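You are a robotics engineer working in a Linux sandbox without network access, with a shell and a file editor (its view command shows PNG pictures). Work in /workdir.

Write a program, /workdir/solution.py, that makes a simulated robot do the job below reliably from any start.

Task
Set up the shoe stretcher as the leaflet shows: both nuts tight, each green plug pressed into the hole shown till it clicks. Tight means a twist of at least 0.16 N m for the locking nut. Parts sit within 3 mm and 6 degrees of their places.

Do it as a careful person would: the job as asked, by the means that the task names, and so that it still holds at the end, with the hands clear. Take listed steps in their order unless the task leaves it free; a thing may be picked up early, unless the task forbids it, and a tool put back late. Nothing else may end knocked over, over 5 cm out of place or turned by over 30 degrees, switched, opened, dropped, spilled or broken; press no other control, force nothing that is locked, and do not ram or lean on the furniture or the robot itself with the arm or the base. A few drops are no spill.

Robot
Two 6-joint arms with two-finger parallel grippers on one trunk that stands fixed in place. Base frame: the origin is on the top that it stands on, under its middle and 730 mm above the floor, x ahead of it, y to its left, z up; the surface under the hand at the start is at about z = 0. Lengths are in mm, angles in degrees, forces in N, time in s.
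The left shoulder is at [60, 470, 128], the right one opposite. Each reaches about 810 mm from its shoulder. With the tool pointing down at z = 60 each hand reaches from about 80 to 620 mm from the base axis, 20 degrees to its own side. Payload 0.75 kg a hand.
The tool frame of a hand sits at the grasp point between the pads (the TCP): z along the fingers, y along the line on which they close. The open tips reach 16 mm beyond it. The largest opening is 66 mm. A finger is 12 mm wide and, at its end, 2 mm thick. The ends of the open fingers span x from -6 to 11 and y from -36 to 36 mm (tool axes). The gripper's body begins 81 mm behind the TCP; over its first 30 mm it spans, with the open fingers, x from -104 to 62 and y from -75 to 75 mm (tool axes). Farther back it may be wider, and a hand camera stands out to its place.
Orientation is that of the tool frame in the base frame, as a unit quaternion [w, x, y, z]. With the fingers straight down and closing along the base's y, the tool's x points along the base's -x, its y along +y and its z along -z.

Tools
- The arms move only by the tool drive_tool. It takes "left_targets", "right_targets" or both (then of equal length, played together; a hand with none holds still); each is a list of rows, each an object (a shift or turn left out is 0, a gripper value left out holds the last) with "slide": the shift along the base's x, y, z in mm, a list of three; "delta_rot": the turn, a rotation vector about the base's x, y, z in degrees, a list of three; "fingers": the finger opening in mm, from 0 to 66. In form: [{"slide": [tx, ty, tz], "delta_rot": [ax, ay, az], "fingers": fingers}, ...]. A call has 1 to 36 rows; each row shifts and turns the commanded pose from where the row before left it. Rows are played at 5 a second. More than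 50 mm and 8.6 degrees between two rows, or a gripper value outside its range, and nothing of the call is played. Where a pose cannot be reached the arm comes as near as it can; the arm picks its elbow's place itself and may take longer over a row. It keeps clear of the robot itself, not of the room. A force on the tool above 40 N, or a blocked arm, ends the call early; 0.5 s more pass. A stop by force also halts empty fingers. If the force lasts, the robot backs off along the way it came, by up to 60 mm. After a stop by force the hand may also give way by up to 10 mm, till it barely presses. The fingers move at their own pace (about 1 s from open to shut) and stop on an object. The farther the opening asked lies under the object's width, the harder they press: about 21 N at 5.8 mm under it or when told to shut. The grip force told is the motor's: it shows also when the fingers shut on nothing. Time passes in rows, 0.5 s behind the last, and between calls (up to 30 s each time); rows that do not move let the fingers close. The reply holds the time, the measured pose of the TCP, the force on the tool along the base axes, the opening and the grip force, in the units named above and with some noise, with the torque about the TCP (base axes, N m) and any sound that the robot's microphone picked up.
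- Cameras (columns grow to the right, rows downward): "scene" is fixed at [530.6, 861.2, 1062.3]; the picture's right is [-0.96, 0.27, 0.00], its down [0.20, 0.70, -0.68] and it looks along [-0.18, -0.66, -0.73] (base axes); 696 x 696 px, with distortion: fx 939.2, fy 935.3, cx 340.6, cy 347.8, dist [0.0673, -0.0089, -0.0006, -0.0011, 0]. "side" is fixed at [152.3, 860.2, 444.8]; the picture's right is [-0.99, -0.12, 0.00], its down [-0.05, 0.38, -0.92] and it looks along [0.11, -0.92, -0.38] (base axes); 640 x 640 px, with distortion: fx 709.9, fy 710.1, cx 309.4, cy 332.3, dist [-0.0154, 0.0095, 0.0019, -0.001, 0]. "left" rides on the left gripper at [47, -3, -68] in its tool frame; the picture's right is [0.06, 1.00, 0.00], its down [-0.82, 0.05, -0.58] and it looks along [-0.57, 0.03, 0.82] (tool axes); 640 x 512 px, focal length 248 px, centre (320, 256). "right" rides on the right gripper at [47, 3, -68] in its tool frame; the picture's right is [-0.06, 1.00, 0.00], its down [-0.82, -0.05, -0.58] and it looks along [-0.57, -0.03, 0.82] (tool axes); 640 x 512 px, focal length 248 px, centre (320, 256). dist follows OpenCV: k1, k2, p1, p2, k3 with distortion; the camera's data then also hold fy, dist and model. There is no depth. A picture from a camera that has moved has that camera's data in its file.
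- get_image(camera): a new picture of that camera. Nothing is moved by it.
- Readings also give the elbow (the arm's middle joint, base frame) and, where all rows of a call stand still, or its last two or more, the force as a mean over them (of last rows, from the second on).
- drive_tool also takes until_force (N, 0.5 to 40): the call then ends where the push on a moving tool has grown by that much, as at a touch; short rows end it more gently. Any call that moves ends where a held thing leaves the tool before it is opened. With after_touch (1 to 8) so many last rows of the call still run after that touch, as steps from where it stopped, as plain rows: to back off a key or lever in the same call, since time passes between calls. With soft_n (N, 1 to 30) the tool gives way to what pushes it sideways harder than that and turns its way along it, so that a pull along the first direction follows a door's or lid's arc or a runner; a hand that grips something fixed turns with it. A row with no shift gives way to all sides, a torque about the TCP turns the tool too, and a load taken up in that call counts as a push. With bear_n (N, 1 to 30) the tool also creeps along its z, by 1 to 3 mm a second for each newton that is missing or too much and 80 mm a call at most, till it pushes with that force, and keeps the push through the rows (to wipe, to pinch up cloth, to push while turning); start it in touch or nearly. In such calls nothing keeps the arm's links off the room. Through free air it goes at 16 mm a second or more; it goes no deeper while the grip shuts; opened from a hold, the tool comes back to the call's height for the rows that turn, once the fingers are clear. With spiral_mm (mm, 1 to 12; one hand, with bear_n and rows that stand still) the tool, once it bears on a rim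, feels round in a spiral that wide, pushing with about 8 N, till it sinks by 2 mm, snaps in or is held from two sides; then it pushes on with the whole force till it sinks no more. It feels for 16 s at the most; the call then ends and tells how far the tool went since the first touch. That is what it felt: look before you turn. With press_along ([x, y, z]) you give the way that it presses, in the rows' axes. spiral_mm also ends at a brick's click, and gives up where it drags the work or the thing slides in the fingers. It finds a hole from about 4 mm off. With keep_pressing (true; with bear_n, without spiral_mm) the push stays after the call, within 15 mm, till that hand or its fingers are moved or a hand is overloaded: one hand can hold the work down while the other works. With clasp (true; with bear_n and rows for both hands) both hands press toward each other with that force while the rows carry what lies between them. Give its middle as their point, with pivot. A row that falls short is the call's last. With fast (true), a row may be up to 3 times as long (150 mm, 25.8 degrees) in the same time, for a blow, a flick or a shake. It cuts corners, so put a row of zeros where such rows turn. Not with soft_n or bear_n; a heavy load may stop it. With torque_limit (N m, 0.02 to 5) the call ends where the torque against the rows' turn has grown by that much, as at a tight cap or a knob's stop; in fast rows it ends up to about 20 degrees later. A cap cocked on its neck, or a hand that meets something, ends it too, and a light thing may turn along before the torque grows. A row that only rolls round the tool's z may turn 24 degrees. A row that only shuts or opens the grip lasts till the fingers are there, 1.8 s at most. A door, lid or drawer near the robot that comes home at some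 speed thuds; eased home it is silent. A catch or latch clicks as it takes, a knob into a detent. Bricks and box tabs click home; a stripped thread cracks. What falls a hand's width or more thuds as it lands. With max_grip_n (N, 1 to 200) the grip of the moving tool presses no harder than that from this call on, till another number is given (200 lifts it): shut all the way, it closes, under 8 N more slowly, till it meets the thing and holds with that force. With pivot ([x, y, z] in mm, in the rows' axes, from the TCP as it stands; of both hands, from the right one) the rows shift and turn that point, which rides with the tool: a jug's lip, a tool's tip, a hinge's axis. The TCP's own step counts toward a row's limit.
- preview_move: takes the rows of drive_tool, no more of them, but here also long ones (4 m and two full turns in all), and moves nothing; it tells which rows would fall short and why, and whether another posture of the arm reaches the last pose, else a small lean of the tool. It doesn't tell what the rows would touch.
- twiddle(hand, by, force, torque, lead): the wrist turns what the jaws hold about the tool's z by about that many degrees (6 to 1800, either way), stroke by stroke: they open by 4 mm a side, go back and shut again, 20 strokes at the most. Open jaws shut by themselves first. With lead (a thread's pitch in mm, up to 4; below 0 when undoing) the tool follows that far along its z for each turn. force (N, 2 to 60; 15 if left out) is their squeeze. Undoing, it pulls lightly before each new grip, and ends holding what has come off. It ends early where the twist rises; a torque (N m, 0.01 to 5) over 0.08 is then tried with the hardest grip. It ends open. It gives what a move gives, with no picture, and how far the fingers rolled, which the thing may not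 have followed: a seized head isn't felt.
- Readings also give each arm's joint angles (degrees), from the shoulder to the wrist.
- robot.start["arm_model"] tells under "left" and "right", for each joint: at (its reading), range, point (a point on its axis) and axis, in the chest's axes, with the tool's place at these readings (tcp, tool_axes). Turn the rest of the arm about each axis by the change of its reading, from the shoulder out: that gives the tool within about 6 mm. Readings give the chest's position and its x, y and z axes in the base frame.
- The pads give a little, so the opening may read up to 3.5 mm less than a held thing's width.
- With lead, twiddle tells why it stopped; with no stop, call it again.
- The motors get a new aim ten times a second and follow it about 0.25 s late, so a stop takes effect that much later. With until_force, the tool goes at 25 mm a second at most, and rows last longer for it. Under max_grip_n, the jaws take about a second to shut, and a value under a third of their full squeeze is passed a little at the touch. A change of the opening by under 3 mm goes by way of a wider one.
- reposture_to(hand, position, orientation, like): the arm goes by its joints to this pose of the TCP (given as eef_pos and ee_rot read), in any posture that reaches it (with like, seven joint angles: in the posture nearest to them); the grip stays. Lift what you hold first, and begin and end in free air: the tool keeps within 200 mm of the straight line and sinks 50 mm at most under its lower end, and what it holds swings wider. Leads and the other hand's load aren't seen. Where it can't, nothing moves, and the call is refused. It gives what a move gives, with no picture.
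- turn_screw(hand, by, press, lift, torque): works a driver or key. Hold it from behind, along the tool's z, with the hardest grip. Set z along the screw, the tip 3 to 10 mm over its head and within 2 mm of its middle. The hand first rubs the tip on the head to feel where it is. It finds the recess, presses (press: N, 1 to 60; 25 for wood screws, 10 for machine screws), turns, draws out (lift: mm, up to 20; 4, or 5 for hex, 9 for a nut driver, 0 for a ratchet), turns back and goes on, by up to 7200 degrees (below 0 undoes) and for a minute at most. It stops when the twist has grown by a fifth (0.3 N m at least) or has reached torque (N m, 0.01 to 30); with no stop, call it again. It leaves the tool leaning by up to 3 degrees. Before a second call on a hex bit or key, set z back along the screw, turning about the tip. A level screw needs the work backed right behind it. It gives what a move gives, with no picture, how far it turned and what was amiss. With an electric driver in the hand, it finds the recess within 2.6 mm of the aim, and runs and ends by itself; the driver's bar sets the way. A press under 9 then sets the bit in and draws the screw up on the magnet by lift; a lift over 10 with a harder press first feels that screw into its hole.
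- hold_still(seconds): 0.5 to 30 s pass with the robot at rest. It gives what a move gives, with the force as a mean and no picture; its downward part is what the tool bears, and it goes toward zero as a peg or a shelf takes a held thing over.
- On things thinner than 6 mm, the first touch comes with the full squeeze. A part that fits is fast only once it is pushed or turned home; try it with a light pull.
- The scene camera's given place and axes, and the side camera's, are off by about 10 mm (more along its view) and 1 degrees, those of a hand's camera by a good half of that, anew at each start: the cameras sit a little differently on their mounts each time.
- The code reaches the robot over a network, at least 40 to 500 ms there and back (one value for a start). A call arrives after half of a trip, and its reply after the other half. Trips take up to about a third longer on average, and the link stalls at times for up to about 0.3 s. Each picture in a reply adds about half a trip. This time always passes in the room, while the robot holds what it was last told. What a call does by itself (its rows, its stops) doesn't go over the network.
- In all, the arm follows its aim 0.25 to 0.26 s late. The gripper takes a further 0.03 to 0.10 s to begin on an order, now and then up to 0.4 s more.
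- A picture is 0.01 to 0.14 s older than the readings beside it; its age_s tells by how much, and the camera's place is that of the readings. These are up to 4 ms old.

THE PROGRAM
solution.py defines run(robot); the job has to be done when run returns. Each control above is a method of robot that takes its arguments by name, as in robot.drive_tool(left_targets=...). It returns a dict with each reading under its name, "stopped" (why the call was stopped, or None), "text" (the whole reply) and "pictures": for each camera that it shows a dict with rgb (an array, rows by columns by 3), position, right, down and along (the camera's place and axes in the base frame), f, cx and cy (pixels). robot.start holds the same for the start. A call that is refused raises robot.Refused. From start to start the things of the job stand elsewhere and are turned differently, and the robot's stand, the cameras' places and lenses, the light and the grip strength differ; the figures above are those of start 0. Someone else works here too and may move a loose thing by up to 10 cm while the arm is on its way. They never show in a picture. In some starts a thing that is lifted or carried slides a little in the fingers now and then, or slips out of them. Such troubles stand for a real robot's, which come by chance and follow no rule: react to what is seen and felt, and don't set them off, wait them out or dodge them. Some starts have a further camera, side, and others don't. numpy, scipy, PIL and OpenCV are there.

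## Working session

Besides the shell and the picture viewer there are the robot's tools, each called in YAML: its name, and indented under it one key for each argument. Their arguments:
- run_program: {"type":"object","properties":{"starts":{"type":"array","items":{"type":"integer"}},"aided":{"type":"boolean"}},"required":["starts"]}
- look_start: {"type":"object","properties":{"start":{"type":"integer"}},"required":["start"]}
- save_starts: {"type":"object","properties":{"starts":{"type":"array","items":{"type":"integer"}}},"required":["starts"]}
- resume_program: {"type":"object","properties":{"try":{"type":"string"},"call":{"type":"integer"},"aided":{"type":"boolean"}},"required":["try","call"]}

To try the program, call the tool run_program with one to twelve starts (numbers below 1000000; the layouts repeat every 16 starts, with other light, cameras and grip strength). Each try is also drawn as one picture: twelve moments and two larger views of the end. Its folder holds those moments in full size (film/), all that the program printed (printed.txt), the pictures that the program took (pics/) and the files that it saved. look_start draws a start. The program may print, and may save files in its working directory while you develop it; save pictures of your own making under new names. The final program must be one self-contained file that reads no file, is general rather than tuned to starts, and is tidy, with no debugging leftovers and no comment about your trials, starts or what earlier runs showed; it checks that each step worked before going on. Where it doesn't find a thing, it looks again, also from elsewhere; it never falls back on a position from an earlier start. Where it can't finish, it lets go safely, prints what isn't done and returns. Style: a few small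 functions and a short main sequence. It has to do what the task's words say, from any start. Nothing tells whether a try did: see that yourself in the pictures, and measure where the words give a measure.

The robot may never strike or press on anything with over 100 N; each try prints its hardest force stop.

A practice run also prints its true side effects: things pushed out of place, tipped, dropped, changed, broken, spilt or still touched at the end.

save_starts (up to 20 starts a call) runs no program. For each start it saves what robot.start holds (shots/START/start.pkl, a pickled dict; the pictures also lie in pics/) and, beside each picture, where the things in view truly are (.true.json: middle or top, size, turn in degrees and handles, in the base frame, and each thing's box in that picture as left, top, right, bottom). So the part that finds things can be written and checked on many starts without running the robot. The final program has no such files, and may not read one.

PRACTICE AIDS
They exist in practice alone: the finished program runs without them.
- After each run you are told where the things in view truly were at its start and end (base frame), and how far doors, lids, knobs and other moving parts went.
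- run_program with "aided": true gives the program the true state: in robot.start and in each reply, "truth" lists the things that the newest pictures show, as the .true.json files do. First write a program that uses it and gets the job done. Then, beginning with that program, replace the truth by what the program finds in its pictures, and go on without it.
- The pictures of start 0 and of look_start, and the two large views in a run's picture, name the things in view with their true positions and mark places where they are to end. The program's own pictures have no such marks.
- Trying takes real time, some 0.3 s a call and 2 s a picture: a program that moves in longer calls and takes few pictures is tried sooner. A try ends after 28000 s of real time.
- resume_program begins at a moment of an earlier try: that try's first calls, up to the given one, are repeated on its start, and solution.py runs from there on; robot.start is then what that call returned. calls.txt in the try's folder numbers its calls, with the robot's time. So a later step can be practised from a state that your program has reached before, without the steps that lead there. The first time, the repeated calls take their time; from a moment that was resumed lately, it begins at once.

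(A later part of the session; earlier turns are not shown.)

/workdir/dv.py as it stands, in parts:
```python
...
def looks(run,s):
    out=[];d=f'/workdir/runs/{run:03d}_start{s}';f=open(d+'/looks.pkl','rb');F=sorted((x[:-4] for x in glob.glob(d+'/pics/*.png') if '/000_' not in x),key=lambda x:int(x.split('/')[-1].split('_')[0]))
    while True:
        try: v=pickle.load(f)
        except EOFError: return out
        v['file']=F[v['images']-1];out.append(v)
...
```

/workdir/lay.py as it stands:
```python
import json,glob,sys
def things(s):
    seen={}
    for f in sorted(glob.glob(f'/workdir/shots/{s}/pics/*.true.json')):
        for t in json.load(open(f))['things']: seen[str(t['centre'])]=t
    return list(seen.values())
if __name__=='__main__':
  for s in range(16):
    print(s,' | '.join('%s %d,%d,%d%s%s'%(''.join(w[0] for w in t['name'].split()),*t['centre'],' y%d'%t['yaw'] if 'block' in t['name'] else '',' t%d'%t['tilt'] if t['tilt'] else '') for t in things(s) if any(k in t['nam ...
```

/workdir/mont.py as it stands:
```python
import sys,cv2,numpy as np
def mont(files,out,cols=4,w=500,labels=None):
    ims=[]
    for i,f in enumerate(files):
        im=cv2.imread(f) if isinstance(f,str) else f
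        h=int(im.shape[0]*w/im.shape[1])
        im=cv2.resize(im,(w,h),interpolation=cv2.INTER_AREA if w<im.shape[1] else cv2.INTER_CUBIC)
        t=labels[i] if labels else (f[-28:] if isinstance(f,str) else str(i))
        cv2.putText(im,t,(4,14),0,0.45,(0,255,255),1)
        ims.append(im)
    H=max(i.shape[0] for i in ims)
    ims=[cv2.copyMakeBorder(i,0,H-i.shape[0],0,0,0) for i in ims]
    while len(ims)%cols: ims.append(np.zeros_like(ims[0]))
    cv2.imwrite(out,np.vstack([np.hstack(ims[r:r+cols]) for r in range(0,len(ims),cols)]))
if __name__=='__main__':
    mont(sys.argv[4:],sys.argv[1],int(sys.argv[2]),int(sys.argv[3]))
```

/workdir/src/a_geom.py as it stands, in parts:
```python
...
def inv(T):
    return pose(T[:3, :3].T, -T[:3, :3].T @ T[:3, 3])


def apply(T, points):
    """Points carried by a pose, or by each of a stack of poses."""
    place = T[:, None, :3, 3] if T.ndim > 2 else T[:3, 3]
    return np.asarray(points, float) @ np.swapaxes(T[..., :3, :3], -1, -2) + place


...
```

run_program:
  starts: [500,510,134,135,137,138,139,140,141,142]
  aided: true

```text
start 500: the program ran to its end; ended at 1310 s after 995 calls; force stops 0; side effects: none; picture: runs/039_start500/film.png
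truly, at the start (base frame, mm): long pale toe block middle [380.0, 83.0, 38.0], turned -90.0 degrees; short pale toe block middle [390.0, 162.0, 38.0], turned -90.0 degrees; pale heel block middle [412.0, 250.0, 32.0], turned -90.0 degrees; long dark toe block middle [445.0, -282.0, 38.0], turned -86.0 degrees; short dark toe block middle [141.0, -245.0, 26.0], turned -154.0 degrees; dark heel block middle [412.0, -460.0, 32.0], turned -90.0 degrees; bunion plug middle [204.0, 145.0, 23.0], turned -4.0 degrees; bunion plug middle [144.0, 15.0, 11.0], turned -150.0 degrees; locking nut middle [248.0, 88.0, 20.0], turned 142.0 degrees; bunion plug middle [329.0, -383.0, 23.0], turned -169.0 degrees; bunion plug middle [280.0, -318.0, 23.0], turned 3.0 degrees; locking nut middle [271.0, -452.0, 20.0], turned 28.0 degrees; shoe stretcher bed middle [350.0, -105.0, 53.0], turned -90.0 degrees; cream work board middle [350.0, -105.0, 12.0], turned -90.0 degrees; shoe stretcher leaflet middle [636.0, -76.0, 133.0], turned -90.0 degrees
truly, at the end (base frame, mm): long pale toe block middle [290.0, -60.0, 66.0], turned -90.0 degrees; short pale toe block middle [300.0, -5.0, 66.0], turned -91.0 degrees; pale heel block middle [447.0, -33.0, 60.0], turned -92.0 degrees; long dark toe block middle [290.0, -149.0, 66.0], turned -90.0 degrees; short dark toe block middle [300.0, -205.0, 66.0], turned -90.0 degrees; dark heel block middle [446.0, -177.0, 60.0], turned -90.0 degrees; bunion plug middle [275.0, -7.0, 73.0], turned -19.0 degrees; bunion plug middle [317.0, -58.0, 84.0], turned -121.0 degrees; locking nut middle [445.0, -33.0, 88.0], turned 99.0 degrees; bunion plug middle [317.0, -202.0, 82.0], turned -169.0 degrees; bunion plug middle [275.0, -152.0, 76.0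], turned -12.0 degrees; locking nut middle [445.0, -177.0, 88.0], turned 42.0 degrees; shoe stretcher bed middle [350.0, -105.0, 53.0], turned -90.0 degrees
Trying again: the dark heel block is not where it was
Trying again: stopped in row 6 (right hand): the held thing left the tool; the commanded pose is now the measured one
Trying again: stopped in row 1 (right hand): the held thing left the tool; the commanded pose is now the measured one
The shoe stretcher is set up.

start 510: the program ran to its end; ended at 1434 s after 1044 calls; force stops 0; side effects: none; picture: runs/039_start510/film.png
truly, at the start (base frame, mm): long pale toe block middle [136.0, -4.0, 26.0], turned -144.0 degrees; short pale toe block middle [390.0, 212.0, 38.0], turned -90.0 degrees; pale heel block middle [412.0, 300.0, 32.0], turned -90.0 degrees; long dark toe block middle [380.0, -243.0, 38.0], turned -90.0 degrees; short dark toe block middle [390.0, -322.0, 38.0], turned -90.0 degrees; dark heel block middle [412.0, -410.0, 32.0], turned -90.0 degrees; bunion plug middle [496.0, 225.0, 23.0], turned 149.0 degrees; bunion plug middle [152.0, -106.0, 11.0], turned -122.0 degrees; locking nut middle [154.0, 107.0, 8.0], turned 132.0 degrees; bunion plug middle [278.0, -418.0, 23.0], turned 1.0 degrees; bunion plug middle [230.0, -412.0, 23.0], turned 35.0 degrees; locking nut middle [260.0, -253.0, 20.0], turned 114.0 degrees; shoe stretcher bed middle [350.0, -55.0, 53.0], turned -90.0 degrees; cream work board middle [350.0, -55.0, 12.0], turned -90.0 degrees; shoe stretcher leaflet middle [633.0, -85.0, 133.0], turned -90.0 degrees
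truly, at the end (base frame, mm): long pale toe block middle [291.0, -11.0, 66.0], turned -90.0 degrees; short pale toe block middle [301.0, 45.0, 66.0], turned -89.0 degrees; pale heel block middle [448.0, 17.0, 60.0], turned -89.0 degrees; long dark toe block middle [291.0, -99.0, 66.0], turned -90.0 degrees; short dark toe block middle [301.0, -154.0, 66.0], turned -90.0 degrees; dark heel block middle [447.0, -126.0, 60.0], turned -90.0 degrees; bunion plug middle [276.0, 42.0, 73.0], turned 162.0 degrees; bunion plug middle [318.0, -8.0, 84.0], turned -165.0 degrees; locking nut middle [445.0, 17.0, 88.0], turned -22.0 degrees; bunion plug middle [276.0, -102.0, 76.0], turned -78.0 degrees; bunion plug middle [318.0, -151.0, 82.0], turned -41.0 degrees; locking nut middle [445.0, -127.0, 88.0], turned 96.0 degrees
The shoe stretcher is set up.

start 134: the program ran to its end; ended at 251 s after 194 calls; force stops 0; side effects: none; picture: runs/039_start134/film.png
truly, at the start (base frame, mm): long pale toe block middle [380.0, 183.0, 38.0], turned -90.0 degrees; short pale toe block middle [390.0, 262.0, 38.0], turned -90.0 degrees; pale heel block middle [412.0, 350.0, 32.0], turned -90.0 degrees; long dark toe block middle [380.0, -193.0, 38.0], turned -90.0 degrees; short dark toe block middle [455.0, -277.0, 38.0], turned 97.0 degrees; dark heel block middle [412.0, -360.0, 32.0], turned -90.0 degrees; bunion plug middle [178.0, 32.0, 11.0], turned 83.0 degrees; bunion plug middle [164.0, 239.0, 11.0], turned 101.0 degrees; locking nut middle [163.0, 191.0, 8.0], turned 140.0 degrees; bunion plug middle [446.0, -442.0, 11.0], turned -114.0 degrees; bunion plug middle [240.0, -246.0, 26.0], turned 170.0 degrees; locking nut middle [488.0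, -382.0, 20.0], turned -71.0 degrees; shoe stretcher bed middle [350.0, -5.0, 53.0], turned -90.0 degrees; cream work board middle [350.0, -5.0, 12.0], turned -90.0 degrees; shoe stretcher leaflet middle [633.0, -2.0, 133.0], turned -91.0 degrees
truly, at the end (base frame, mm): long pale toe block middle [291.0, 39.0, 66.0], turned -90.0 degrees; short pale toe block middle [300.0, 94.0, 66.0], turned -90.0 degrees; pale heel block middle [412.0, 350.0, 32.0], turned -90.0 degrees; long dark toe block middle [290.0, -49.0, 66.0], turned -89.0 degrees; short dark toe block middle [300.0, -104.0, 66.0], turned -90.0 degrees; dark heel block middle [412.0, -360.0, 32.0], turned -90.0 degrees; bunion plug middle [178.0, 32.0, 11.0], turned 83.0 degrees; bunion plug middle [164.0, 239.0, 11.0], turned 101.0 degrees; locking nut middle [163.0, 191.0, 8.0], turned 140.0 degrees; bunion plug middle [446.0, -442.0, 11.0], turned -114.0 degrees; bunion plug middle [240.0, -246.0, 26.0], turned 170.0 degrees; locking nut middle [488.0, -382.0, 20.0], turned -71.0 degrees
The shoe stretcher is set up.

start 135: the program ran to its end; ended at 347 s after 198 calls; force stops 0; side effects: none; picture: runs/039_start135/film.png
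truly, at the start (base frame, mm): long pale toe block middle [380.0, 133.0, 38.0], turned -90.0 degrees; short pale toe block middle [490.0, 209.0, 38.0], turned -112.0 degrees; pale heel block middle [412.0, 300.0, 32.0], turned -90.0 degrees; long dark toe block middle [380.0, -243.0, 38.0], turned -90.0 degrees; short dark toe block middle [390.0, -322.0, 38.0], turned -90.0 degrees; dark heel block middle [412.0, -410.0, 32.0], turned -90.0 degrees; bunion plug middle [152.0, 143.0, 11.0], turned -172.0 degrees; bunion plug middle [157.0, 91.0, 11.0], turned 8.0 degrees; locking nut middle [183.0, 187.0, 10.0], turned 100.0 degrees; bunion plug middle [159.0, -146.0, 11.0], turned 52.0 degrees; bunion plug middle [152.0, -230.0, 11.0], turned -59.0 degrees; locking nut middle [149.0, -345.0, 8.0], turned 155.0 degrees; shoe stretcher bed middle [350.0, -55.0, 53.0], turned -90.0 degrees; cream work board middle [350.0, -55.0, 12.0], turned -90.0 degrees; shoe stretcher leaflet middle [630.0, -55.0, 133.0], turned -90.0 degrees
truly, at the end (base frame, mm): long pale toe block middle [291.0, -11.0, 66.0], turned -90.0 degrees; short pale toe block middle [300.0, 44.0, 66.0], turned -90.0 degrees; pale heel block middle [412.0, 300.0, 32.0], turned -90.0 degrees; long dark toe block middle [290.0, -99.0, 66.0], turned -89.0 degrees; short dark toe block middle [300.0, -155.0, 66.0], turned -90.0 degrees; dark heel block middle [412.0, -410.0, 32.0], turned -90.0 degrees; bunion plug middle [152.0, 143.0, 11.0], turned -172.0 degrees; bunion plug middle [157.0, 91.0, 11.0], turned 8.0 degrees; locking nut middle [183.0, 187.0, 10.0], turned 100.0 degrees; bunion plug middle [159.0, -146.0, 11.0], turned 52.0 degrees; bunion plug middle [152.0, -230.0, 11.0], turned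 -59.0 degrees; locking nut middle [149.0, -345.0, 8.0], turned 155.0 degrees
Trying again: stopped in row 1 (right hand): the held thing left the tool; the commanded pose is now the measured one
The shoe stretcher is set up.

start 137: the program ran to its end; ended at 548 s after 359 calls; force stops 0; side effects: none; picture: runs/039_start137/film.png
truly, at the start (base frame, mm): long pale toe block middle [399.0, 194.0, 38.0], turned 94.0 degrees; short pale toe block middle [390.0, 262.0, 38.0], turned -90.0 degrees; pale heel block middle [412.0, 350.0, 32.0], turned -90.0 degrees; long dark toe block middle [380.0, -193.0, 38.0], turned -90.0 degrees; short dark toe block middle [390.0, -272.0, 38.0], turned -90.0 degrees; dark heel block middle [412.0, -360.0, 32.0], turned -90.0 degrees; bunion plug middle [164.0, 231.0, 11.0], turned 177.0 degrees; bunion plug middle [471.0, 367.0, 23.0], turned 142.0 degrees; locking nut middle [310.0, 350.0, 20.0], turned -90.0 degrees; bunion plug middle [174.0, -52.0, 11.0], turned 172.0 degrees; bunion plug middle [295.0, -505.0, 10.0], turned 28.0 degrees; locking nut middle [258.0, -382.0, 20.0], turned 17.0 degrees; shoe stretcher bed middle [350.0, -5.0, 53.0], turned -90.0 degrees; cream work board middle [350.0, -5.0, 12.0], turned -90.0 degrees; shoe stretcher leaflet middle [617.0, -25.0, 133.0], turned -90.0 degrees
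truly, at the end (base frame, mm): long pale toe block middle [291.0, 39.0, 66.0], turned -90.0 degrees; short pale toe block middle [300.0, 94.0, 66.0], turned -90.0 degrees; pale heel block middle [412.0, 350.0, 32.0], turned -90.0 degrees; long dark toe block middle [291.0, -49.0, 66.0], turned -90.0 degrees; short dark toe block middle [301.0, -104.0, 66.0], turned -90.0 degrees; dark heel block middle [412.0, -360.0, 32.0], turned -90.0 degrees; bunion plug middle [164.0, 231.0, 11.0], turned 177.0 degrees; bunion plug middle [471.0, 367.0, 23.0], turned 142.0 degrees; locking nut middle [310.0, 350.0, 20.0], turned -90.0 degrees; bunion plug middle [174.0, -52.0, 11.0], turned 172.0 degrees; bunion plug middle [295.0, -505.0, 10.0], turned 28.0 degrees; locking nut middle [258.0, -382.0, 20.0], turned 17.0 degrees
Trying again: the long pale toe block cannot be gripped
Trying again: the short pale toe block is not where it was
Trying again: the short pale toe block cannot be gripped
Trying again: the long dark toe block cannot be gripped
Trying again: the short dark toe block cannot be gripped
The shoe stretcher is set up.

start 138: the program ran to its end; ended at 1106 s after 637 calls; force stops 0; side effects: none; picture: runs/039_start138/film.png
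truly, at the start (base frame, mm): long pale toe block middle [380.0, 133.0, 38.0], turned -90.0 degrees; short pale toe block middle [390.0, 212.0, 38.0], turned -90.0 degrees; pale heel block middle [412.0, 300.0, 32.0], turned -90.0 degrees; long dark toe block middle [244.0, -235.0, 38.0], turned 83.0 degrees; short dark toe block middle [390.0, -322.0, 38.0], turned -90.0 degrees; dark heel block middle [412.0, -410.0, 32.0], turned -90.0 degrees; bunion plug middle [153.0, 189.0, 11.0], turned -23.0 degrees; bunion plug middle [163.0, -39.0, 11.0], turned 92.0 degrees; locking nut middle [310.0, 300.0, 20.0], turned -90.0 degrees; bunion plug middle [169.0, -75.0, 11.0], turned -158.0 degrees; bunion plug middle [279.0, -418.0, 23.0], turned -115.0 degrees; locking nut middle [489.0, -269.0, 20.0], turned 56.0 degrees; shoe stretcher bed middle [350.0, -55.0, 53.0], turned -90.0 degrees; cream work board middle [350.0, -55.0, 12.0], turned -90.0 degrees; shoe stretcher leaflet middle [630.0, -55.0, 133.0], turned -90.0 degrees
truly, at the end (base frame, mm): long pale toe block middle [380.0, 133.0, 38.0], turned -90.0 degrees; short pale toe block middle [390.0, 211.0, 38.0], turned -92.0 degrees; pale heel block middle [447.0, 17.0, 60.0], turned -90.0 degrees; long dark toe block middle [244.0, -235.0, 38.0], turned 83.0 degrees; short dark toe block middle [390.0, -322.0, 38.0], turned -90.0 degrees; dark heel block middle [447.0, -127.0, 60.0], turned -90.0 degrees; bunion plug middle [153.0, 189.0, 11.0], turned -23.0 degrees; bunion plug middle [163.0, -39.0, 11.0], turned 92.0 degrees; locking nut middle [445.0, 17.0, 96.0], turned 84.0 degrees; bunion plug middle [169.0, -75.0, 11.0], turned -158.0 degrees; bunion plug middle [279.0, -418.0, 23.0],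 turned -115.0 degrees; locking nut middle [445.0, -127.0, 96.0], turned 162.0 degrees
Trying again: the pale heel block cannot be gripped
Trying again: the pale heel block is not where it was
Trying again: the pale heel block is not where it was
Trying again: stopped in row 4 (left hand): the held thing left the tool; the commanded pose is now the measured one
Trying again: the dark heel block cannot be gripped
Trying again: the dark heel block cannot be gripped
Trying again: the locking nut cannot be gripped
Trying again: the locking nut cannot be gripped
The shoe stretcher is set up.

start 139: the program ran to its end; ended at 660 s after 303 calls; force stops 0; side effects: none; picture: runs/039_start139/film.png
truly, at the start (base frame, mm): long pale toe block middle [380.0, 133.0, 38.0], turned -90.0 degrees; short pale toe block middle [154.0, -74.0, 26.0], turned -16.0 degrees; pale heel block middle [412.0, 300.0, 32.0], turned -90.0 degrees; long dark toe block middle [380.0, -243.0, 38.0], turned -90.0 degrees; short dark toe block middle [390.0, -322.0, 38.0], turned -90.0 degrees; dark heel block middle [412.0, -410.0, 32.0], turned -90.0 degrees; bunion plug middle [148.0, 116.0, 11.0], turned -89.0 degrees; bunion plug middle [258.0, 149.0, 23.0], turned 119.0 degrees; locking nut middle [155.0, 47.0, 8.0], turned -3.0 degrees; bunion plug middle [243.0, -423.0, 23.0], turned 21.0 degrees; bunion plug middle [129.0, -289.0, 9.0], turned -128.0 degrees; locking nut middle [333.0, -376.0, 20.0], turned 92.0 degrees; shoe stretcher bed middle [350.0, -55.0, 53.0], turned -90.0 degrees; cream work board middle [350.0, -55.0, 12.0], turned -90.0 degrees; shoe stretcher leaflet middle [638.0, -47.0, 133.0], turned -91.0 degrees
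truly, at the end (base frame, mm): long pale toe block middle [381.0, 134.0, 38.0], turned -91.0 degrees; short pale toe block middle [154.0, -74.0, 26.0], turned -16.0 degrees; pale heel block middle [412.0, 300.0, 32.0], turned -90.0 degrees; long dark toe block middle [380.0, -243.0, 38.0], turned -90.0 degrees; short dark toe block middle [390.0, -322.0, 38.0], turned -90.0 degrees; dark heel block middle [412.0, -410.0, 32.0], turned -90.0 degrees; bunion plug middle [185.0, 131.0, 11.0], turned -125.0 degrees; bunion plug middle [304.0, 137.0, 23.0], turned 14.0 degrees; locking nut middle [104.0, 82.0, 8.0], turned -5.0 degrees; bunion plug middle [235.0, -449.0, 24.0], turned -37.0 degrees; bunion plug middle [147.0, -274.0, 9.0], turned -166.0 degrees; locking nut middle [333.0, -376.0, 20.0], turned 92.0 degrees

start 140: the program ran to its end; ended at 407 s after 264 calls; force stops 0; side effects: none; picture: runs/039_start140/film.png
truly, at the start (base frame, mm): long pale toe block middle [380.0, 133.0, 38.0], turned -90.0 degrees; short pale toe block middle [390.0, 212.0, 38.0], turned -90.0 degrees; pale heel block middle [412.0, 300.0, 32.0], turned -90.0 degrees; long dark toe block middle [380.0, -243.0, 38.0], turned -90.0 degrees; short dark toe block middle [501.0, -346.0, 38.0], turned 9.0 degrees; dark heel block middle [412.0, -410.0, 32.0], turned -90.0 degrees; bunion plug middle [245.0, 113.0, 23.0], turned 14.0 degrees; bunion plug middle [164.0, 176.0, 11.0], turned 95.0 degrees; locking nut middle [177.0, 129.0, 14.0], turned 87.0 degrees; bunion plug middle [427.0, -494.0, 11.0], turned -121.0 degrees; bunion plug middle [245.0, -392.0, 23.0], turned 56.0 degrees; locking nut middle [341.0, -443.0, 20.0], turned -118.0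 degrees; shoe stretcher bed middle [350.0, -55.0, 53.0], turned -90.0 degrees; cream work board middle [350.0, -55.0, 12.0], turned -90.0 degrees; shoe stretcher leaflet middle [625.0, -49.0, 133.0], turned -90.0 degrees
truly, at the end (base frame, mm): long pale toe block middle [290.0, -11.0, 66.0], turned -90.0 degrees; short pale toe block middle [300.0, 44.0, 66.0], turned -90.0 degrees; pale heel block middle [412.0, 300.0, 32.0], turned -90.0 degrees; long dark toe block middle [289.0, -99.0, 66.0], turned -90.0 degrees; short dark toe block middle [300.0, -154.0, 66.0], turned -90.0 degrees; dark heel block middle [412.0, -410.0, 32.0], turned -90.0 degrees; bunion plug middle [245.0, 113.0, 23.0], turned 14.0 degrees; bunion plug middle [164.0, 176.0, 11.0], turned 95.0 degrees; locking nut middle [177.0, 129.0, 14.0], turned 87.0 degrees; bunion plug middle [427.0, -494.0, 11.0], turned -121.0 degrees; bunion plug middle [245.0, -392.0, 23.0], turned 56.0 degrees; locking nut middle [341.0, -443.0, 20.0], turned -118.0 degrees
Trying again: the long pale toe block cannot be gripped
Trying again: the short pale toe block cannot be gripped
Trying again: the long dark toe block cannot be gripped
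The shoe stretcher is set up.

start 141: the program ran to its end; ended at 860 s after 399 calls; force stops 0; side effects: none; picture: runs/039_start141/film.png
truly, at the start (base frame, mm): long pale toe block middle [380.0, 83.0, 38.0], turned -90.0 degrees; short pale toe block middle [390.0, 162.0, 38.0], turned -90.0 degrees; pale heel block middle [412.0, 250.0, 32.0], turned -90.0 degrees; long dark toe block middle [413.0, -290.0, 38.0], turned -96.0 degrees; short dark toe block middle [390.0, -372.0, 38.0], turned -90.0 degrees; dark heel block middle [412.0, -460.0, 32.0], turned -90.0 degrees; bunion plug middle [206.0, 57.0, 23.0], turned 13.0 degrees; bunion plug middle [157.0, 145.0, 11.0], turned -14.0 degrees; locking nut middle [310.0, 250.0, 20.0], turned -90.0 degrees; bunion plug middle [287.0, -538.0, 11.0], turned -40.0 degrees; bunion plug middle [157.0, -183.0, 11.0], turned 23.0 degrees; locking nut middle [207.0, -475.0, 20.0], turned 149.0 degrees; shoe stretcher bed middle [350.0, -105.0, 53.0], turned -90.0 degrees; cream work board middle [350.0, -105.0, 12.0], turned -90.0 degrees; shoe stretcher leaflet middle [632.0, -81.0, 133.0], turned -91.0 degrees
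truly, at the end (base frame, mm): long pale toe block middle [380.0, 83.0, 38.0], turned -90.0 degrees; short pale toe block middle [390.0, 162.0, 38.0], turned -90.0 degrees; pale heel block middle [412.0, 250.0, 32.0], turned -90.0 degrees; long dark toe block middle [413.0, -290.0, 38.0], turned -96.0 degrees; short dark toe block middle [390.0, -372.0, 38.0], turned -90.0 degrees; dark heel block middle [412.0, -460.0, 32.0], turned -90.0 degrees; bunion plug middle [226.0, 45.0, 22.0], turned 13.0 degrees; bunion plug middle [175.0, 131.0, 12.0], turned 170.0 degrees; locking nut middle [310.0, 250.0, 20.0], turned -90.0 degrees; bunion plug middle [266.0, -536.0, 11.0], turned -75.0 degrees; bunion plug middle [182.0, -198.0, 12.0], turned 143.0 degrees; locking nut middle [207.0, -475.0, 20.0], turned 149.0 degrees; shoe stretcher bed middle [350.0, -105.0, 53.0], turned -90.0 degrees; cream work board middle [350.0, -105.0, 12.0], turned -90.0 degrees

start 142: the program ran to its end; ended at 1143 s after 507 calls; force stops 0; side effects: none; picture: runs/039_start142/film.png
truly, at the start (base frame, mm): long pale toe block middle [136.0, -4.0, 26.0], turned -144.0 degrees; short pale toe block middle [390.0, 212.0, 38.0], turned -90.0 degrees; pale heel block middle [412.0, 300.0, 32.0], turned -90.0 degrees; long dark toe block middle [380.0, -243.0, 38.0], turned -90.0 degrees; short dark toe block middle [390.0, -322.0, 38.0], turned -90.0 degrees; dark heel block middle [412.0, -410.0, 32.0], turned -90.0 degrees; bunion plug middle [496.0, 225.0, 23.0], turned 149.0 degrees; bunion plug middle [152.0, -106.0, 11.0], turned -122.0 degrees; locking nut middle [154.0, 107.0, 8.0], turned 132.0 degrees; bunion plug middle [278.0, -418.0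, 23.0], turned 1.0 degrees; bunion plug middle [230.0, -412.0, 23.0], turned 35.0 degrees; locking nut middle [260.0, -253.0, 20.0], turned 114.0 degrees; shoe stretcher bed middle [350.0, -55.0, 53.0], turned -90.0 degrees; cream work board middle [350.0, -55.0, 12.0], turned -90.0 degrees; shoe stretcher leaflet middle [633.0, -85.0, 133.0], turned -90.0 degrees
truly, at the end (base frame, mm): long pale toe block middle [136.0, -4.0, 26.0], turned -143.0 degrees; short pale toe block middle [390.0, 212.0, 38.0], turned -90.0 degrees; pale heel block middle [412.0, 300.0, 32.0], turned -90.0 degrees; long dark toe block middle [380.0, -243.0, 38.0], turned -90.0 degrees; short dark toe block middle [390.0, -322.0, 38.0], turned -90.0 degrees; dark heel block middle [412.0, -410.0, 32.0], turned -90.0 degrees; bunion plug middle [548.0, 198.0, 11.0], turned 70.0 degrees; bunion plug middle [143.0, -57.0, 11.0], turned 91.0 degrees; locking nut middle [154.0, 107.0, 8.0], turned 132.0 degrees; bunion plug middle [238.0, -450.0, 23.0], turned 5.0 degrees; bunion plug middle [214.0, -434.0, 22.0], turned -165.0 degrees; locking nut middle [260.0, -253.0, 20.0], turned 114.0 degrees
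```

```bash
cd /workdir; for s in 134 135; do echo == $s; grep "move\|held sup\|peck\|TROUBLE" runs/039_start$s/log.txt | cut -c1-100 | tr -s ' '; done; for s in 137 138 140; do echo == $s; grep "INJECT\|push\|TROUBLE\|  survey\|stopped" runs/039_start$s/log.txt | cut -c1-150| tr -s ' ' | tail -n +2; done
```

```text
== 134
 move t86 long pale toe block left [ 0. 0. 0. -0. 0.] [ 30. 188. 38.] -> [10. 63. 40.] tilt 0
 #19 held sup 1.02 d [ 0.2 -0.3 0.3 -1.5 -0.1 0.5] off [ 1.9 -3.6 28.2 1.2 -0.6 -0.9] | true [
 #20 held sup 1.01 d [ 0. 0.2 -0.1 -0.3 0.1 -0. ] off [-0.5 -1.6 16.3 -0.5 0. 0. ] | true [
 peck (0, 0) gap 0.6 open 33.5 grip 26.1 F [-6.8 8. -1.9]
 move t137 short pale toe block left [ 0.5 0. 0.5 -0. 0. ] [ 40. 267. 38.] -> [10. 81. 40.] t
 #24 held sup 1.00 d [ 0.8 -0.6 -0.1 0.1 -0. 0.4] off [-3. -4. 29.1 -0.3 0. -0.5] | true [
 #25 held sup 1.02 d [-0. 0. 0.1 -0. 0. -0. ] off [-0.1 -1.1 12.8 0.1 0.3 -0.3] | true [
 peck (0, 0) gap 2.4 open 35.8 grip 26.2 F [-2.7 3.9 -0.4]
 move t165 long dark toe block right [ 0.1 0. 0. -0. 0. ] [ 29. -188. 38.] -> [ 10. -63. 
 #29 held sup 1.00 d [ 0.3 0.5 -0.7 -0.3 -0.2 -0.2] off [ 1.2 3.7 30.1 0.7 -0.2 0.2] | true [
 #30 held sup 1.01 d [ 0. 0. -0.1 -0.1 -0. -0. ] off [-0.2 -0.6 10.4 -0.3 0.2 -0. ] | true [
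 peck (0, 0) gap 3.0 open 35.2 grip 25.7 F [-1.6 -1.4 0.9]
 move t198 short dark toe block right [ 0.5 0. 0.5 -0. 0. ] [ 104. -272. 37.] -> [ 10. -81. 
 #34 held sup 0.88 d [ 0.6 1.3 -0.4 -0.2 -0.2 1. ] off [-1.7 2.3 31.3 -0.2 -0.1 -0.5] | true [
 #35 held sup 0.90 d [-0. 0.1 0.1 -0.2 -0. 0. ] off [-0.8 1. 12.6 0.1 0.2 -0. ] | true [
 peck (0, 0) gap 2.5 open 33.9 grip 25.7 F [-3.8 -8.8 2.8]
== 135
 move t106 long pale toe block left [ 0.1 0. 0. -0. 0. ] [ 29. 188. 36.] -> [10. 63. 40.] ti
 #19 held sup 0.99 d [-0.1 -0.6 -0.3 -0.1 -0.1 0.3] off [-0.1 -4.1 28.3 -0.3 -0.1 -0.3] | true [
 #20 held sup 1.01 d [-0. 0. 0.1 0. 0. -0. ] off [ 0.3 -0.5 13.6 -0.1 0.2 -0.1] | true [
 peck (0, 0) gap 3.1 open 35.3 grip 25.2 F [-2. 5.1 0.5]
 move t155 short pale toe block left [ 0.7 0.1 0.6 -10. 0. ] [140. 265. 38.] -> [10. 81. 4
 #24 held sup 0.98 d [-0.5 1.4 0.4 -0.3 -0. -1.2] off [-0.5 -1.8 33.1 -0.3 -0.3 1.2] | true [
 #25 held sup 1.02 d [-0. 0.1 0. -0.1 -0. -0. ] off [-0.2 0.5 14.4 0.3 -0.2 0.1] | true [
 peck (0, 0) gap 2.0 open 34.0 grip 24.9 F [-3.2 4.7 -0.8]
 move t200 long dark toe block right [ 0. 0. 0. -0. 0.] [ 29. -188. 38.] -> [ 10. -63. 40.] 
 #29 held sup 1.03 d [-0.3 0.2 -0.2 2.1 -0.6 -1.2] off [ 0.2 2.4 28.1 -2.1 -0.6 1.5] | true [
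 #30 held sup 1.02 d [ 0. -0.2 -0.1 0.3 0. 0. ] off [ 0.2 -0.1 13.1 -0.9 0.3 0.1] | true [
 peck (0, 0) gap 2.2 open 33.6 grip 25.1 F [-4. -3.7 0.3]
 move t254 short dark toe block right [ 0.5 0. 0.4 -0. 0. ] [ 40. -267. 37.] -> [ 10. -81. 
 TROUBLE stopped in row 1 (right hand): the held thing left the tool; the commanded pose is now the
 move t286 short dark toe block right [ 0.9 0.3 0.6 -0. 0. ] [ 13. -264. 37.] -> [ 10. -81. 
 #38 held sup 1.00 d [ 0.5 -0.7 0.1 0.1 -0.1 -0.5] off [-0.5 1.6 29.8 0.4 0.1 0.5] | true [
 #39 held sup 0.98 d [ 0. -0.1 -0.1 0.1 0. -0. ] off [-0.8 -1.6 13.4 -0.6 0. 0.4] | true [
 peck (0, 0) gap 2.9 open 35.6 grip 24.5 F [-0.5 -0.1 3.2]
== 137
INJECT push 90
 push long pale toe block left 1.3 [ 49. 199. 38.] [ 3. -51. 0.] z [ 0. -0. -1.] y [0.5 0.87 0. ]
 pushed [ 2.6 6.3 -0.7 0.5 0.3 0.8] open 0.1 grip 21.0 F [0.4 1.8 0.5]
 TROUBLE the long pale toe block cannot be gripped
 survey 0 [('long pale toe block', 51.0, 173.0, 38.0, 0, 1.03)]
 TROUBLE the short pale toe block is not where it was
 survey 0 [('short pale toe block', 46.0, 266.0, 30.0, 87, 0.99)]
 push short pale toe block left 0.4 [ 46. 266. 31.] [-56. 13. 0.] z [-0. -0. -1.] y [ 1. -0. 0.]
 pushed [ 2.2 -0.4 0.9 0.2 -0.2 0.3] open 0.0 grip 22.7 F [ 7.5 -4.3 -1.1]
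 TROUBLE the short pale toe block cannot be gripped
 survey 0 [('short pale toe block', 7.0, 274.0, 30.0, 88, 0.95)]
INJECT push 0
 push long dark toe block right 0.3 [ 30. -189. 38.] [51. 0. 0.] z [ 0. 0. -1.] y [-0.71 0.71 0. ]
 pushed [-3.7 2. -0.7 -0.2 0.1 0.2] open 0.2 grip 22.1 F [-8.2 -4.9 2.1]
 TROUBLE the long dark toe block cannot be gripped
 survey 0 [('long dark toe block', 42.0, -190.0, 37.0, 0, 0.99)]
INJECT push 180
 push short dark toe block right 0.3 [ 40. -267. 38.] [-49. -0. 0.] z [ 0. 0. -1.] y [0. 1. 0.]
 pushed [ 0.8 -1.5 -1.3 -0. 0.1 -0.2] open 0.0 grip 20.6 F [ 9.4 3.8 -0.5]
 TROUBLE the short dark toe block cannot be gripped
 survey 0 [('short dark toe block', 5.0, -270.0, 37.0, 2, 0.99)]
== 138
INJECT push 270
 push pale heel block left 1.0 [ 61. 354. 31.] [ 1. -42. 0.] z [ 0. 0. -1.] y [0. 1. 0.]
 pushed [ 1.9 5.3 1.9 -0.1 -0.3 0.5] open 0.0 grip 25.9 F [-6. 4.9 2.3]
 TROUBLE the pale heel block cannot be gripped
 survey 0 []
 survey 1 [('pale heel block', 66.0, 328.0, 17.0, 164, 0.82)]
 TROUBLE the pale heel block is not where it was
 survey 0 []
 survey 1 [('pale heel block', 45.0, 395.0, 41.0, 167, 0.8)]
 TROUBLE the pale heel block is not where it was
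 survey 0 [('pale heel block', 71.0, 351.0, 42.0, 97, 0.81)]
 [218 drive_tool t434] stopped in row 4 (left hand): the held thing left the tool; the commanded pose is now the measured one
 TROUBLE stopped in row 4 (left hand): the held thing left the tool; the commanded pose is now the measured one
 survey 0 [('pale heel block', 117.0, 367.0, 36.0, 97, 0.86)]
INJECT push 180
 push dark heel block right 0.7 [ 62. -355. 32.] [-42. -0. 0.] z [ 0. 0. -1.] y [0. 1. 0.]
 pushed [ 1.6 0.1 1.5 -0.2 -0.2 0.2] open 0.0 grip 25.0 F [ 8.4 1.4 -1.6]
 TROUBLE the dark heel block cannot be gripped
 survey 0 [('dark heel block', 33.0, -355.0, 31.0, 0, 0.92)]
INJECT push 0
 push dark heel block right 1.2 [ 34. -355. 32.] [42. 0. 0.] z [ 0. 0. -1.] y [-1. 0. 0.]
 pushed [-2.9 -0.3 0.4 -0.1 0.3 0.1] open 0.2 grip 22.5 F [-8.3 -1.2 3.6]
 TROUBLE the dark heel block cannot be gripped
 survey 0 [('dark heel block', 60.0, -356.0, 31.0, 0, 0.91)]
INJECT push 90
 push locking nut right 2.1 [ 139. -216. 22.] [ 0. 38. 0.] z [ 0. 0. -1.] y [-0.26 0.97 0. ]
 pushed [ 2.4 -5.8 -0.2 -0.7 0.2 -0.3] open 0.0 grip 24.3 F [-7.3 -6.1 1.6]
 TROUBLE the locking nut cannot be gripped
 survey 0 [('locking nut', -40.0, 355.0, 25.0, 1, 0.82), ('locking nut', 139.0, -193.0, 21.0, 1, 0.87)]
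INJECT push 270
 push locking nut right 2.4 [ 139. -194. 22.] [ -0. -38. 0.] z [ 0.01 -0.03 -1. ] y [-0.97 -0.26 0. ]
 pushed [-0.1 2.6 -1.4 0.2 0.1 -0.2] open 0.1 grip 24.5 F [ 9.1 6.6 -1.5]
 TROUBLE the locking nut cannot be gripped
 survey 0 [('locking nut', -40.0, 355.0, 25.0, 1, 0.82), ('locking nut', 142.0, -219.0, 21.0, 1, 0.87)]
== 140
INJECT push 180
 push long pale toe block left 0.2 [ 30. 189. 38.] [-51. 0. 0.] z [-0.03 0.01 -1. ] y [0.26 0.97 0. ]
 pushed [ 2.3 1.5 -2.2 0. 0.1 0.4] open 0.1 grip 25.0 F [10.6 -9.4 -1.4]
 TROUBLE the long pale toe block cannot be gripped
 survey 0 [('long pale toe block', -3.0, 193.0, 37.0, 2, 0.91)]
INJECT push 90
 push short pale toe block left 0.5 [ 40. 268. 38.] [ 0. 49. 0.] z [ 0. -0. -1.] y [0.26 0.97 0. ]
 pushed [-2.5 -5.8 1.9 -0.1 -0.1 -0.6] open 0.0 grip 24.9 F [ 5.9 -7.2 1.2]
 TROUBLE the short pale toe block cannot be gripped
 survey 0 [('short pale toe block', 44.0, 295.0, 37.0, 0, 0.94)]
INJECT push 270
 push long dark toe block right 1.0 [ 30. -189. 38.] [ 0. -51. 0.] z [-0.03 0.01 -1. ] y [0.26 0.97 0. ]
 pushed [-0.5 5. 2.8 0.4 -0.4 0.6] open 0.1 grip 25.7 F [4.5 4.6 1.3]
 TROUBLE the long dark toe block cannot be gripped
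 survey 0 [('long dark toe block', 31.0, -216.0, 37.0, 0, 0.98)]
```

```bash
cd /workdir && for s in 139 141 142; do echo == $s; grep "PLUG\|push \|TROUBLE\|stopped\|survey [12]" runs/039_start$s/log.txt | cut -c1-66| tr -s ' ' ; done
```

```text
== 139
PLUG [-219. -236. 12.] 44 -32 True
 push plug right 14.1 [-219. -236. 12.] [34. -1. 0.] z [ 0. 0
PLUG [-225. -216. 12.] 49 92 True
 push plug right 14.1 [-225. -216. 12.] [34. 1. 0.] z [ 0. 0
PLUG [-201. -217. 12.] 45 60 True
PLUG [-201. 171. 15.] 0 0 True
 push plug left 12.5 [-201. 171. 15.] [34. 0. 0.] z [ 0. -0.
PLUG [-166. 167. 8.] 180 0 True
 push plug left 12.4 [-166. 167. 8.] [ 0. 30. 0.] z [-0.02 
PLUG [-166. 187. 7.] 180 0 True
PLUG [-92. 204. 26.] 0 0 True
 push plug left 12.7 [-92. 204. 26.] [34. 0. 0.] z [ 0. -0. -1
PLUG [-58. 197. 19.] 180 0 True
 push plug left 10.4 [-58. 197. 19.] [ 22. -22. 0.] z [-0. -0.
PLUG [-46. 191. 20.] 180 0 True
PLUG [-106. -369. 26.] 0 0 True
 push plug right 11.5 [-106. -369. 26.] [ -0. -34. 0.] z [ 0.
PLUG [-103. -397. 21.] 141 -88 True
 push plug right 12.7 [-103. -397. 21.] [-30. -1. 0.] z [-0.
PLUG [-114. -398. 20.] 123 -64 True
== 141
PLUG [-193. -77. 15.] 0 0 True
 push plug right 10.7 [-193. -77. 15.] [34. 0. 0.] z [ 0. 0
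PLUG [-164. -71. 9.] 128 -14 True
 push plug right 12.4 [-164. -71. 9.] [ 1. -34. 0.] z [ 0.
PLUG [-165. -92. 9.] 129 32 True
PLUG [-193. 251. 14.] 0 0 True
 push plug left 11.6 [-193. 251. 14.] [34. 0. 0.] z [ 0.01 -
PLUG [-164. 248. 8.] 126 -8 True
 push plug left 13.1 [-164. 248. 8.] [ -4. -30. 0.] z [ 0.1
PLUG [-173. 235. 8.] 131 -31 True
PLUG [-144. 163. 26.] 0 0 True
 push plug right 9.9 [-144. 163. 26.] [ 8. -29. 0.] z [ 0. 
 survey 1 [('plug', -63.0, -433.0, 16.0, 1, 1.03), ('plug', -165.
 survey 2 [('plug', -63.0, -433.0, 16.0, 1, 1.03), ('plug', -165.
PLUG [-144. 143. 21.] 90 -87 True
 push plug left 12.2 [-144. 143. 21.] [30. 2. 0.] z [ 0.05 -
 survey 1 [('plug', -63.0, -433.0, 16.0, 1, 1.03), ('plug', -165.
 survey 2 [('plug', -63.0, -433.0, 16.0, 1, 1.03), ('plug', -165.
PLUG [-173. 234. 9.] 132 -28 True
PLUG [ -63. -431. 15.] 0 0 True
 push plug right 11.4 [ -63. -431. 15.] [-30. 0. 0.] z [-0.
 survey 1 [('plug', -165.0, -92.0, 9.0, 129, 0.92), ('plug', -173
PLUG [ -98. -435. 7.] 180 0 True
 push plug right 8.3 [ -98. -435. 7.] [33. 9. 0.] z [-0.07 
PLUG [ -85. -430. 13.] 32 97 True
== 142
PLUG [ -72. -363. 19.] 180 0 True
 push plug right 6.1 [ -72. -363. 19.] [-34. 0. 0.] z [-0. 
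PLUG [-120. -356. 26.] 0 0 True
 push plug right 7.3 [-120. -356. 26.] [ 8. -29. 0.] z [ 0. 
PLUG [-111. -375. 21.] 90 -69 True
PLUG [-198. -51. 15.] 0 0 True
 push plug right 6.5 [-198. -51. 15.] [ 9. 33. 0.] z [-0.03 
PLUG [-193. -18. 8.] 166 31 True
 push plug right 10.3 [-193. -18. 8.] [-22. 21. 0.] z [ 0.
PLUG [-205. -4. 8.] 165 -2 True
PLUG [-111. -375. 21.] 90 -70 True
 push plug right 14.2 [-111. -375. 21.] [-31. 14. 0.] z [ 0.
 survey 1 [('plug', 146.0, 281.0, 26.0, 2, 1.03), ('plug', -112.0
PLUG [-127. -382. 22.] 90 -70 True
 push plug right 11.5 [-127. -382. 22.] [-22. -26. 0.] z [-0.
PLUG [-135. -382. 21.] 90 -72 True
PLUG [146. 279. 26.] 0 0 True
 push plug left 9.0 [146. 279. 26.] [34. 0. 0.] z [ 0.01 -0.03
PLUG [182. 289. 7.] 180 0 True
 push plug left 6.3 [182. 289. 7.] [ -0. -34. 0.] z [ 0.31 -0
PLUG [189. 268. 7.] 180 0 False
PLUG [188. 268. 7.] 180 0 False
PLUG [188. 268. 7.] 180 0 False
PLUG [188. 268. 7.] 180 0 False
PLUG [189. 267. 7.] 180 0 False
PLUG [188. 267. 7.] 180 0 False
 push plug left 43.5 [188. 267. 7.] [ -0. -34. 0.] z [ 0.41 -
```

```bash
cd /workdir && sed -n '/INJECT push 270/,/GOAL pale/p' runs/039_start138/log.txt | grep -v "look#\|lower" | cut -c1-170 | tr -s ' ' | head -32; cat t86.py; grep -n "survey [12]" -B3 runs/039_start141/log.txt | cut -c1-60 | head; python3 - <<'EOF'
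from dv import *
L=looks(39,138)
for v in L[20:56]:
    t=[t for t in v['truth'] if t['name']=='pale heel block']
    if t: print(v['n'],apply(inv(v['bed']),t[0]['centre']).round(),t[0]['tilt'],end='; ')
EOF
```

```text
INJECT push 270
 push pale heel block left 1.0 [ 61. 354. 31.] [ 1. -42. 0.] z [ 0. 0. -1.] y [0. 1. 0.]
 pushed [ 1.9 5.3 1.9 -0.1 -0.3 0.5] open 0.0 grip 25.9 F [-6. 4.9 2.3]
 TROUBLE the pale heel block cannot be gripped
CHECK call 64 cpu 16
 survey 0 []
 survey 1 [('pale heel block', 66.0, 328.0, 17.0, 164, 0.82)]
CHECK call 87 cpu 34
 #34 pale heel block sup 0.61 at [ 52.6 328.2 46.2] t163 d [-6.6 -1.9 10.4 3.9 -3.2 0.6] | true [3.8 1.6 4.4] t0 y-90
 move t200 pale heel block left [ 31. 4.9 4.1 -145. 0. ] [ 60. 327. 28.] -> [ 68. 361. 43.] tilt 163
 #35 pale heel block sup 0.64 at [ 57.2 328.8 43.8] t164 d [ 4.5 0.6 -2.5 0.8 0.5 -0.4] | true [-0.5 0.9 6.9] t0 y-90
 #36 pale heel block sup 0.67 at [ 58.7 328.3 40.7] t162 d [ 1.6 -0.5 -3. 1.6 -1.7 0.6] | true [-2.6 0.8 9.7] t0 y-90
 at [-0.6 0.4 0.1 -0.2 0.2 0.5]
 shut [-3.2 -1.1 -0.5 -0.1 0.7 -0.1] open 50.5 grip 32.9 F [2.9 0.6 4.5]
 #37 held sup 0.75 d [ 0.8 0.4 -0.1 -0.6 -0.6 0.1] off [ 0.6 2. 19.9 -0.3 -0.8 0.1] | true [-5.6 10. -0.5] t72 y-150
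 #38 held sup 0.58 d [ 0.1 -0. -0. -0.7 -0.2 0. ] off [-0.7 -0. 7.8 -0.4 -0.6 0.4] | true [-6.3 9.9 -0.4] t72 y-150
 peck (0, 0) gap 4.2 open 50.5 grip 32.8 F [ 1. -1.1 0.4]
 relocate 0.49 235
 #39 pale heel block sup 0.14 at [ 67.2 361.4 41. ] t90 d [-0.8 0. -1.5 -0.5 -0.2 -0.4] | true [-32. 52. -1.] t161 y-155
 TROUBLE the pale heel block is not where it was
CHECK call 136 cpu 37
 survey 0 []
 survey 1 [('pale heel block', 45.0, 395.0, 41.0, 167, 0.8)]
CHECK call 161 cpu 72
 #53 pale heel block sup 0.74 at [ 46.2 387.3 60.1] t161 d [ 0.8 -1.9 0.1 7.1 1.1 0.7] | true [-0.3 0.5 0.2] t161 y-155
 move t339 pale heel block left [ 26.8 3.4 1.4 -120. 0. ] [ 45. 395. 42.] -> [ 70. 326. 43.] tilt 161
 #54 pale heel block sup 0.84 at [ 45.7 387. 60.4] t161 d [-0.5 -0.3 0.3 -0.1 -0.2 -0.4] | true [ 0.1 0.9 -0.1] t161 y-155
 #55 pale heel block sup 0.78 at [ 45.8 387.3 60.4] t161 d [ 0.1 0.3 0. -0. -0.2 0.3] | true [-0.1 0.6 -0.1] t161 y-155
 at [-0.8 -0. -0.2 -0.1 -0.2 0.2]
 shut [-0.1 -0.3 -0.8 0.2 0.1 -0.1] open 50.3 grip 32.8 F [-5.6 -0.5 1.4]
 #56 held sup 0.73 d [-0.1 -0.1 0.7 -0.2 0.4 0.1] off [ 0.2 -2. 22.8 -0.8 0.2 -0.1] | true [-0.2 -1. 0.1] t90 y-180
 #57 held sup 0.58 d [ 0.1 -0. -0.1 0.1 -0.3 0.1] off [ 0.4 -0.3 7.7 0.6 -0.2 -0. ] | true [-0.4 -0.6 -0.3] t89 y-180
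# nut candidates in the first survey: true and false
from dv import *
import dv
from lay import things as layout
def surveyed(run,s):
    L=looks(run,s);b,_=loadcheck(sorted(glob.glob(f'runs/{run:03d}_start{s}/check*.pkl'),key=lambda f:int(f.split('check')[1][:-4]))[0])
    n=min(int(f.split('check')[1][:-4]) for f in glob.glob(f'runs/{run:03d}_start{s}/check*.pkl'))
    V=[v for v in L[6:] if v['call']<=n]
    tr=[(apply(inv(b.bed),t['centre']),t['tilt']) for t in {str(t['centre']):t for v in V for t in v['truth'] if 'nut' in t['name']}.values()]
    return [lookpic(v) for v in V],[t for t in b.things if t.kind is not NUTS],tr
def uv(c): return -np.diff(np.log(c+5),axis=-1)
if __name__=='__main__':
  ims=[];out=[]
  for s in (100,251,200,96,210,236):
    P,th,tr=surveyed(35,s);print(s,[(c.round(),t) for c,t in tr])
    for k,place in enumerate(patches(NUTS,P,th,heights_with([]))[:25]):
        views=views_of(place,0.6*NUTS.size,P)[:2]
        if views and not any(t.covers(place,5) for t in th):
            b=best_fit([NUTS],views,place,False);d=min(np.linalg.norm(place[:2]-c[:2]) for c,_ in tr)
            if b.support>0.45 or d<20:
                C=np.vstack([p.sample(px)[p.clear(px)] for p in views for px in [p.project(apply(b.pose,NUTS.middle+0.7*(NUTS.body.points-NUTS.middle)))]])
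                print('   ',len(ims)//2,'TRUE ' if d<20 else 'false',k,b.middle.round(),'%.2f t%.0f'%(b.support,b.tilt),len(views),np.median(uv(C),0) if len(C) else '',np.median(C.mean(1)).round() if len(C) else '')
                ims+=[draw(p,[(NUT,inv(p.camera)@b.pose)],160,14,[p.project(place+[0,0,8])[None]-12,p.project(place+[0,0,8])[None]+12][0:2] and np.array([p.project(place+[0,0,8])-12,p.project(place+[0,0,8])+12]))[:160,:160] for p in (views*2)[:2]]
                cv2.putText(ims[-2],str(len(ims)//2-1)+('T' if d<20 else ''),(2,14),0,.5,(0,0,255),2)
  while len(ims)%10: ims.append(ims[0]*0)
  cv2.imwrite('tmp/a.png',np.vstack([np.hstack(ims[k:k+10]) for k in range(0,len(ims),10)]))
57-    pushed [-0.2  0.9 -1.   0.1  0.  -0.2] open 0.1 grip 
58-      look#51 left sup 0.79 n 442 [-0.2 -0.4  0.1 -0.  -0
59-  survey 0 [('plug', -63.0, -433.0, 16.0, 1, 1.03), ('plu
60:  survey 1 [('plug', -63.0, -433.0, 16.0, 1, 1.03), ('plu
--
62-      look#65 right sup 0.92 n 421 [ 0.1 -0.4  0.3 -0.  -
63-      TIGHT ROUTE 664 [0 0] [ 162. -450.  260.] [ -51. -4
64-      look#69 left sup 0.73 n 395 [ 0.   0.2 -0.5  0.1 -0
65:  survey 2 [('plug', -63.0, -433.0, 16.0, 1, 1.03), ('plu
--
21 [ 62. 355.  32.] 0; 22 [ 64. 329.  32.] 0; 23 [ 64. 329.  32.] 0; 24 [ 64. 329.  32.] 0; 25 [ 64. 329.  32.] 0; 26 [ 64. 329.  32.] 0; 27 [ 64. 329.  32.] 0; 28 [ 64. 329.  32.] 0; 29 [ 64. 329.  32.] 0; 30 [ 64. 329.  32.] 0; 31 [ 64. 329.  32.] 0; 32 [ 64. 329.  32.] 0; 33 [ 64. 329.  32.] 0; 34 [ 64. 329.  32.] 0; 35 [ 64. 329.  32.] 0; 36 [ 64. 329.  32.] 0; 37 [ 73. 356.  64.] 72; 38 [ 71. 354.  52.] 72; 39 [ 45. 396.  42.] 161; 40 [ 45. 396.  42.] 161; 41 [ 45. 396.  42.] 161; 42 [ 45. 396.  42.] 161; 43 [ 45. 396.  42.] 161; 44 [ 45. 396.  42.] 161; 45 [ 45. 396.  42.] 161; 46 [ 45. 396.  42.]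 161; 47 [ 45. 396.  42.] 161; 48 [ 45. 396.  42.] 161; 49 [ 45. 396.  42.] 161; 50 [ 45. 396.  42.] 161; 51 [ 45. 396.  42.] 161; 52 [ 45. 396.  42.] 161; 53 [ 45. 396.  42.] 161; 54 [ 45. 396.  42.] 161; 55 [ 45. 396.  42.] 161; 56 [ 70. 343.  67.] 90; 
```

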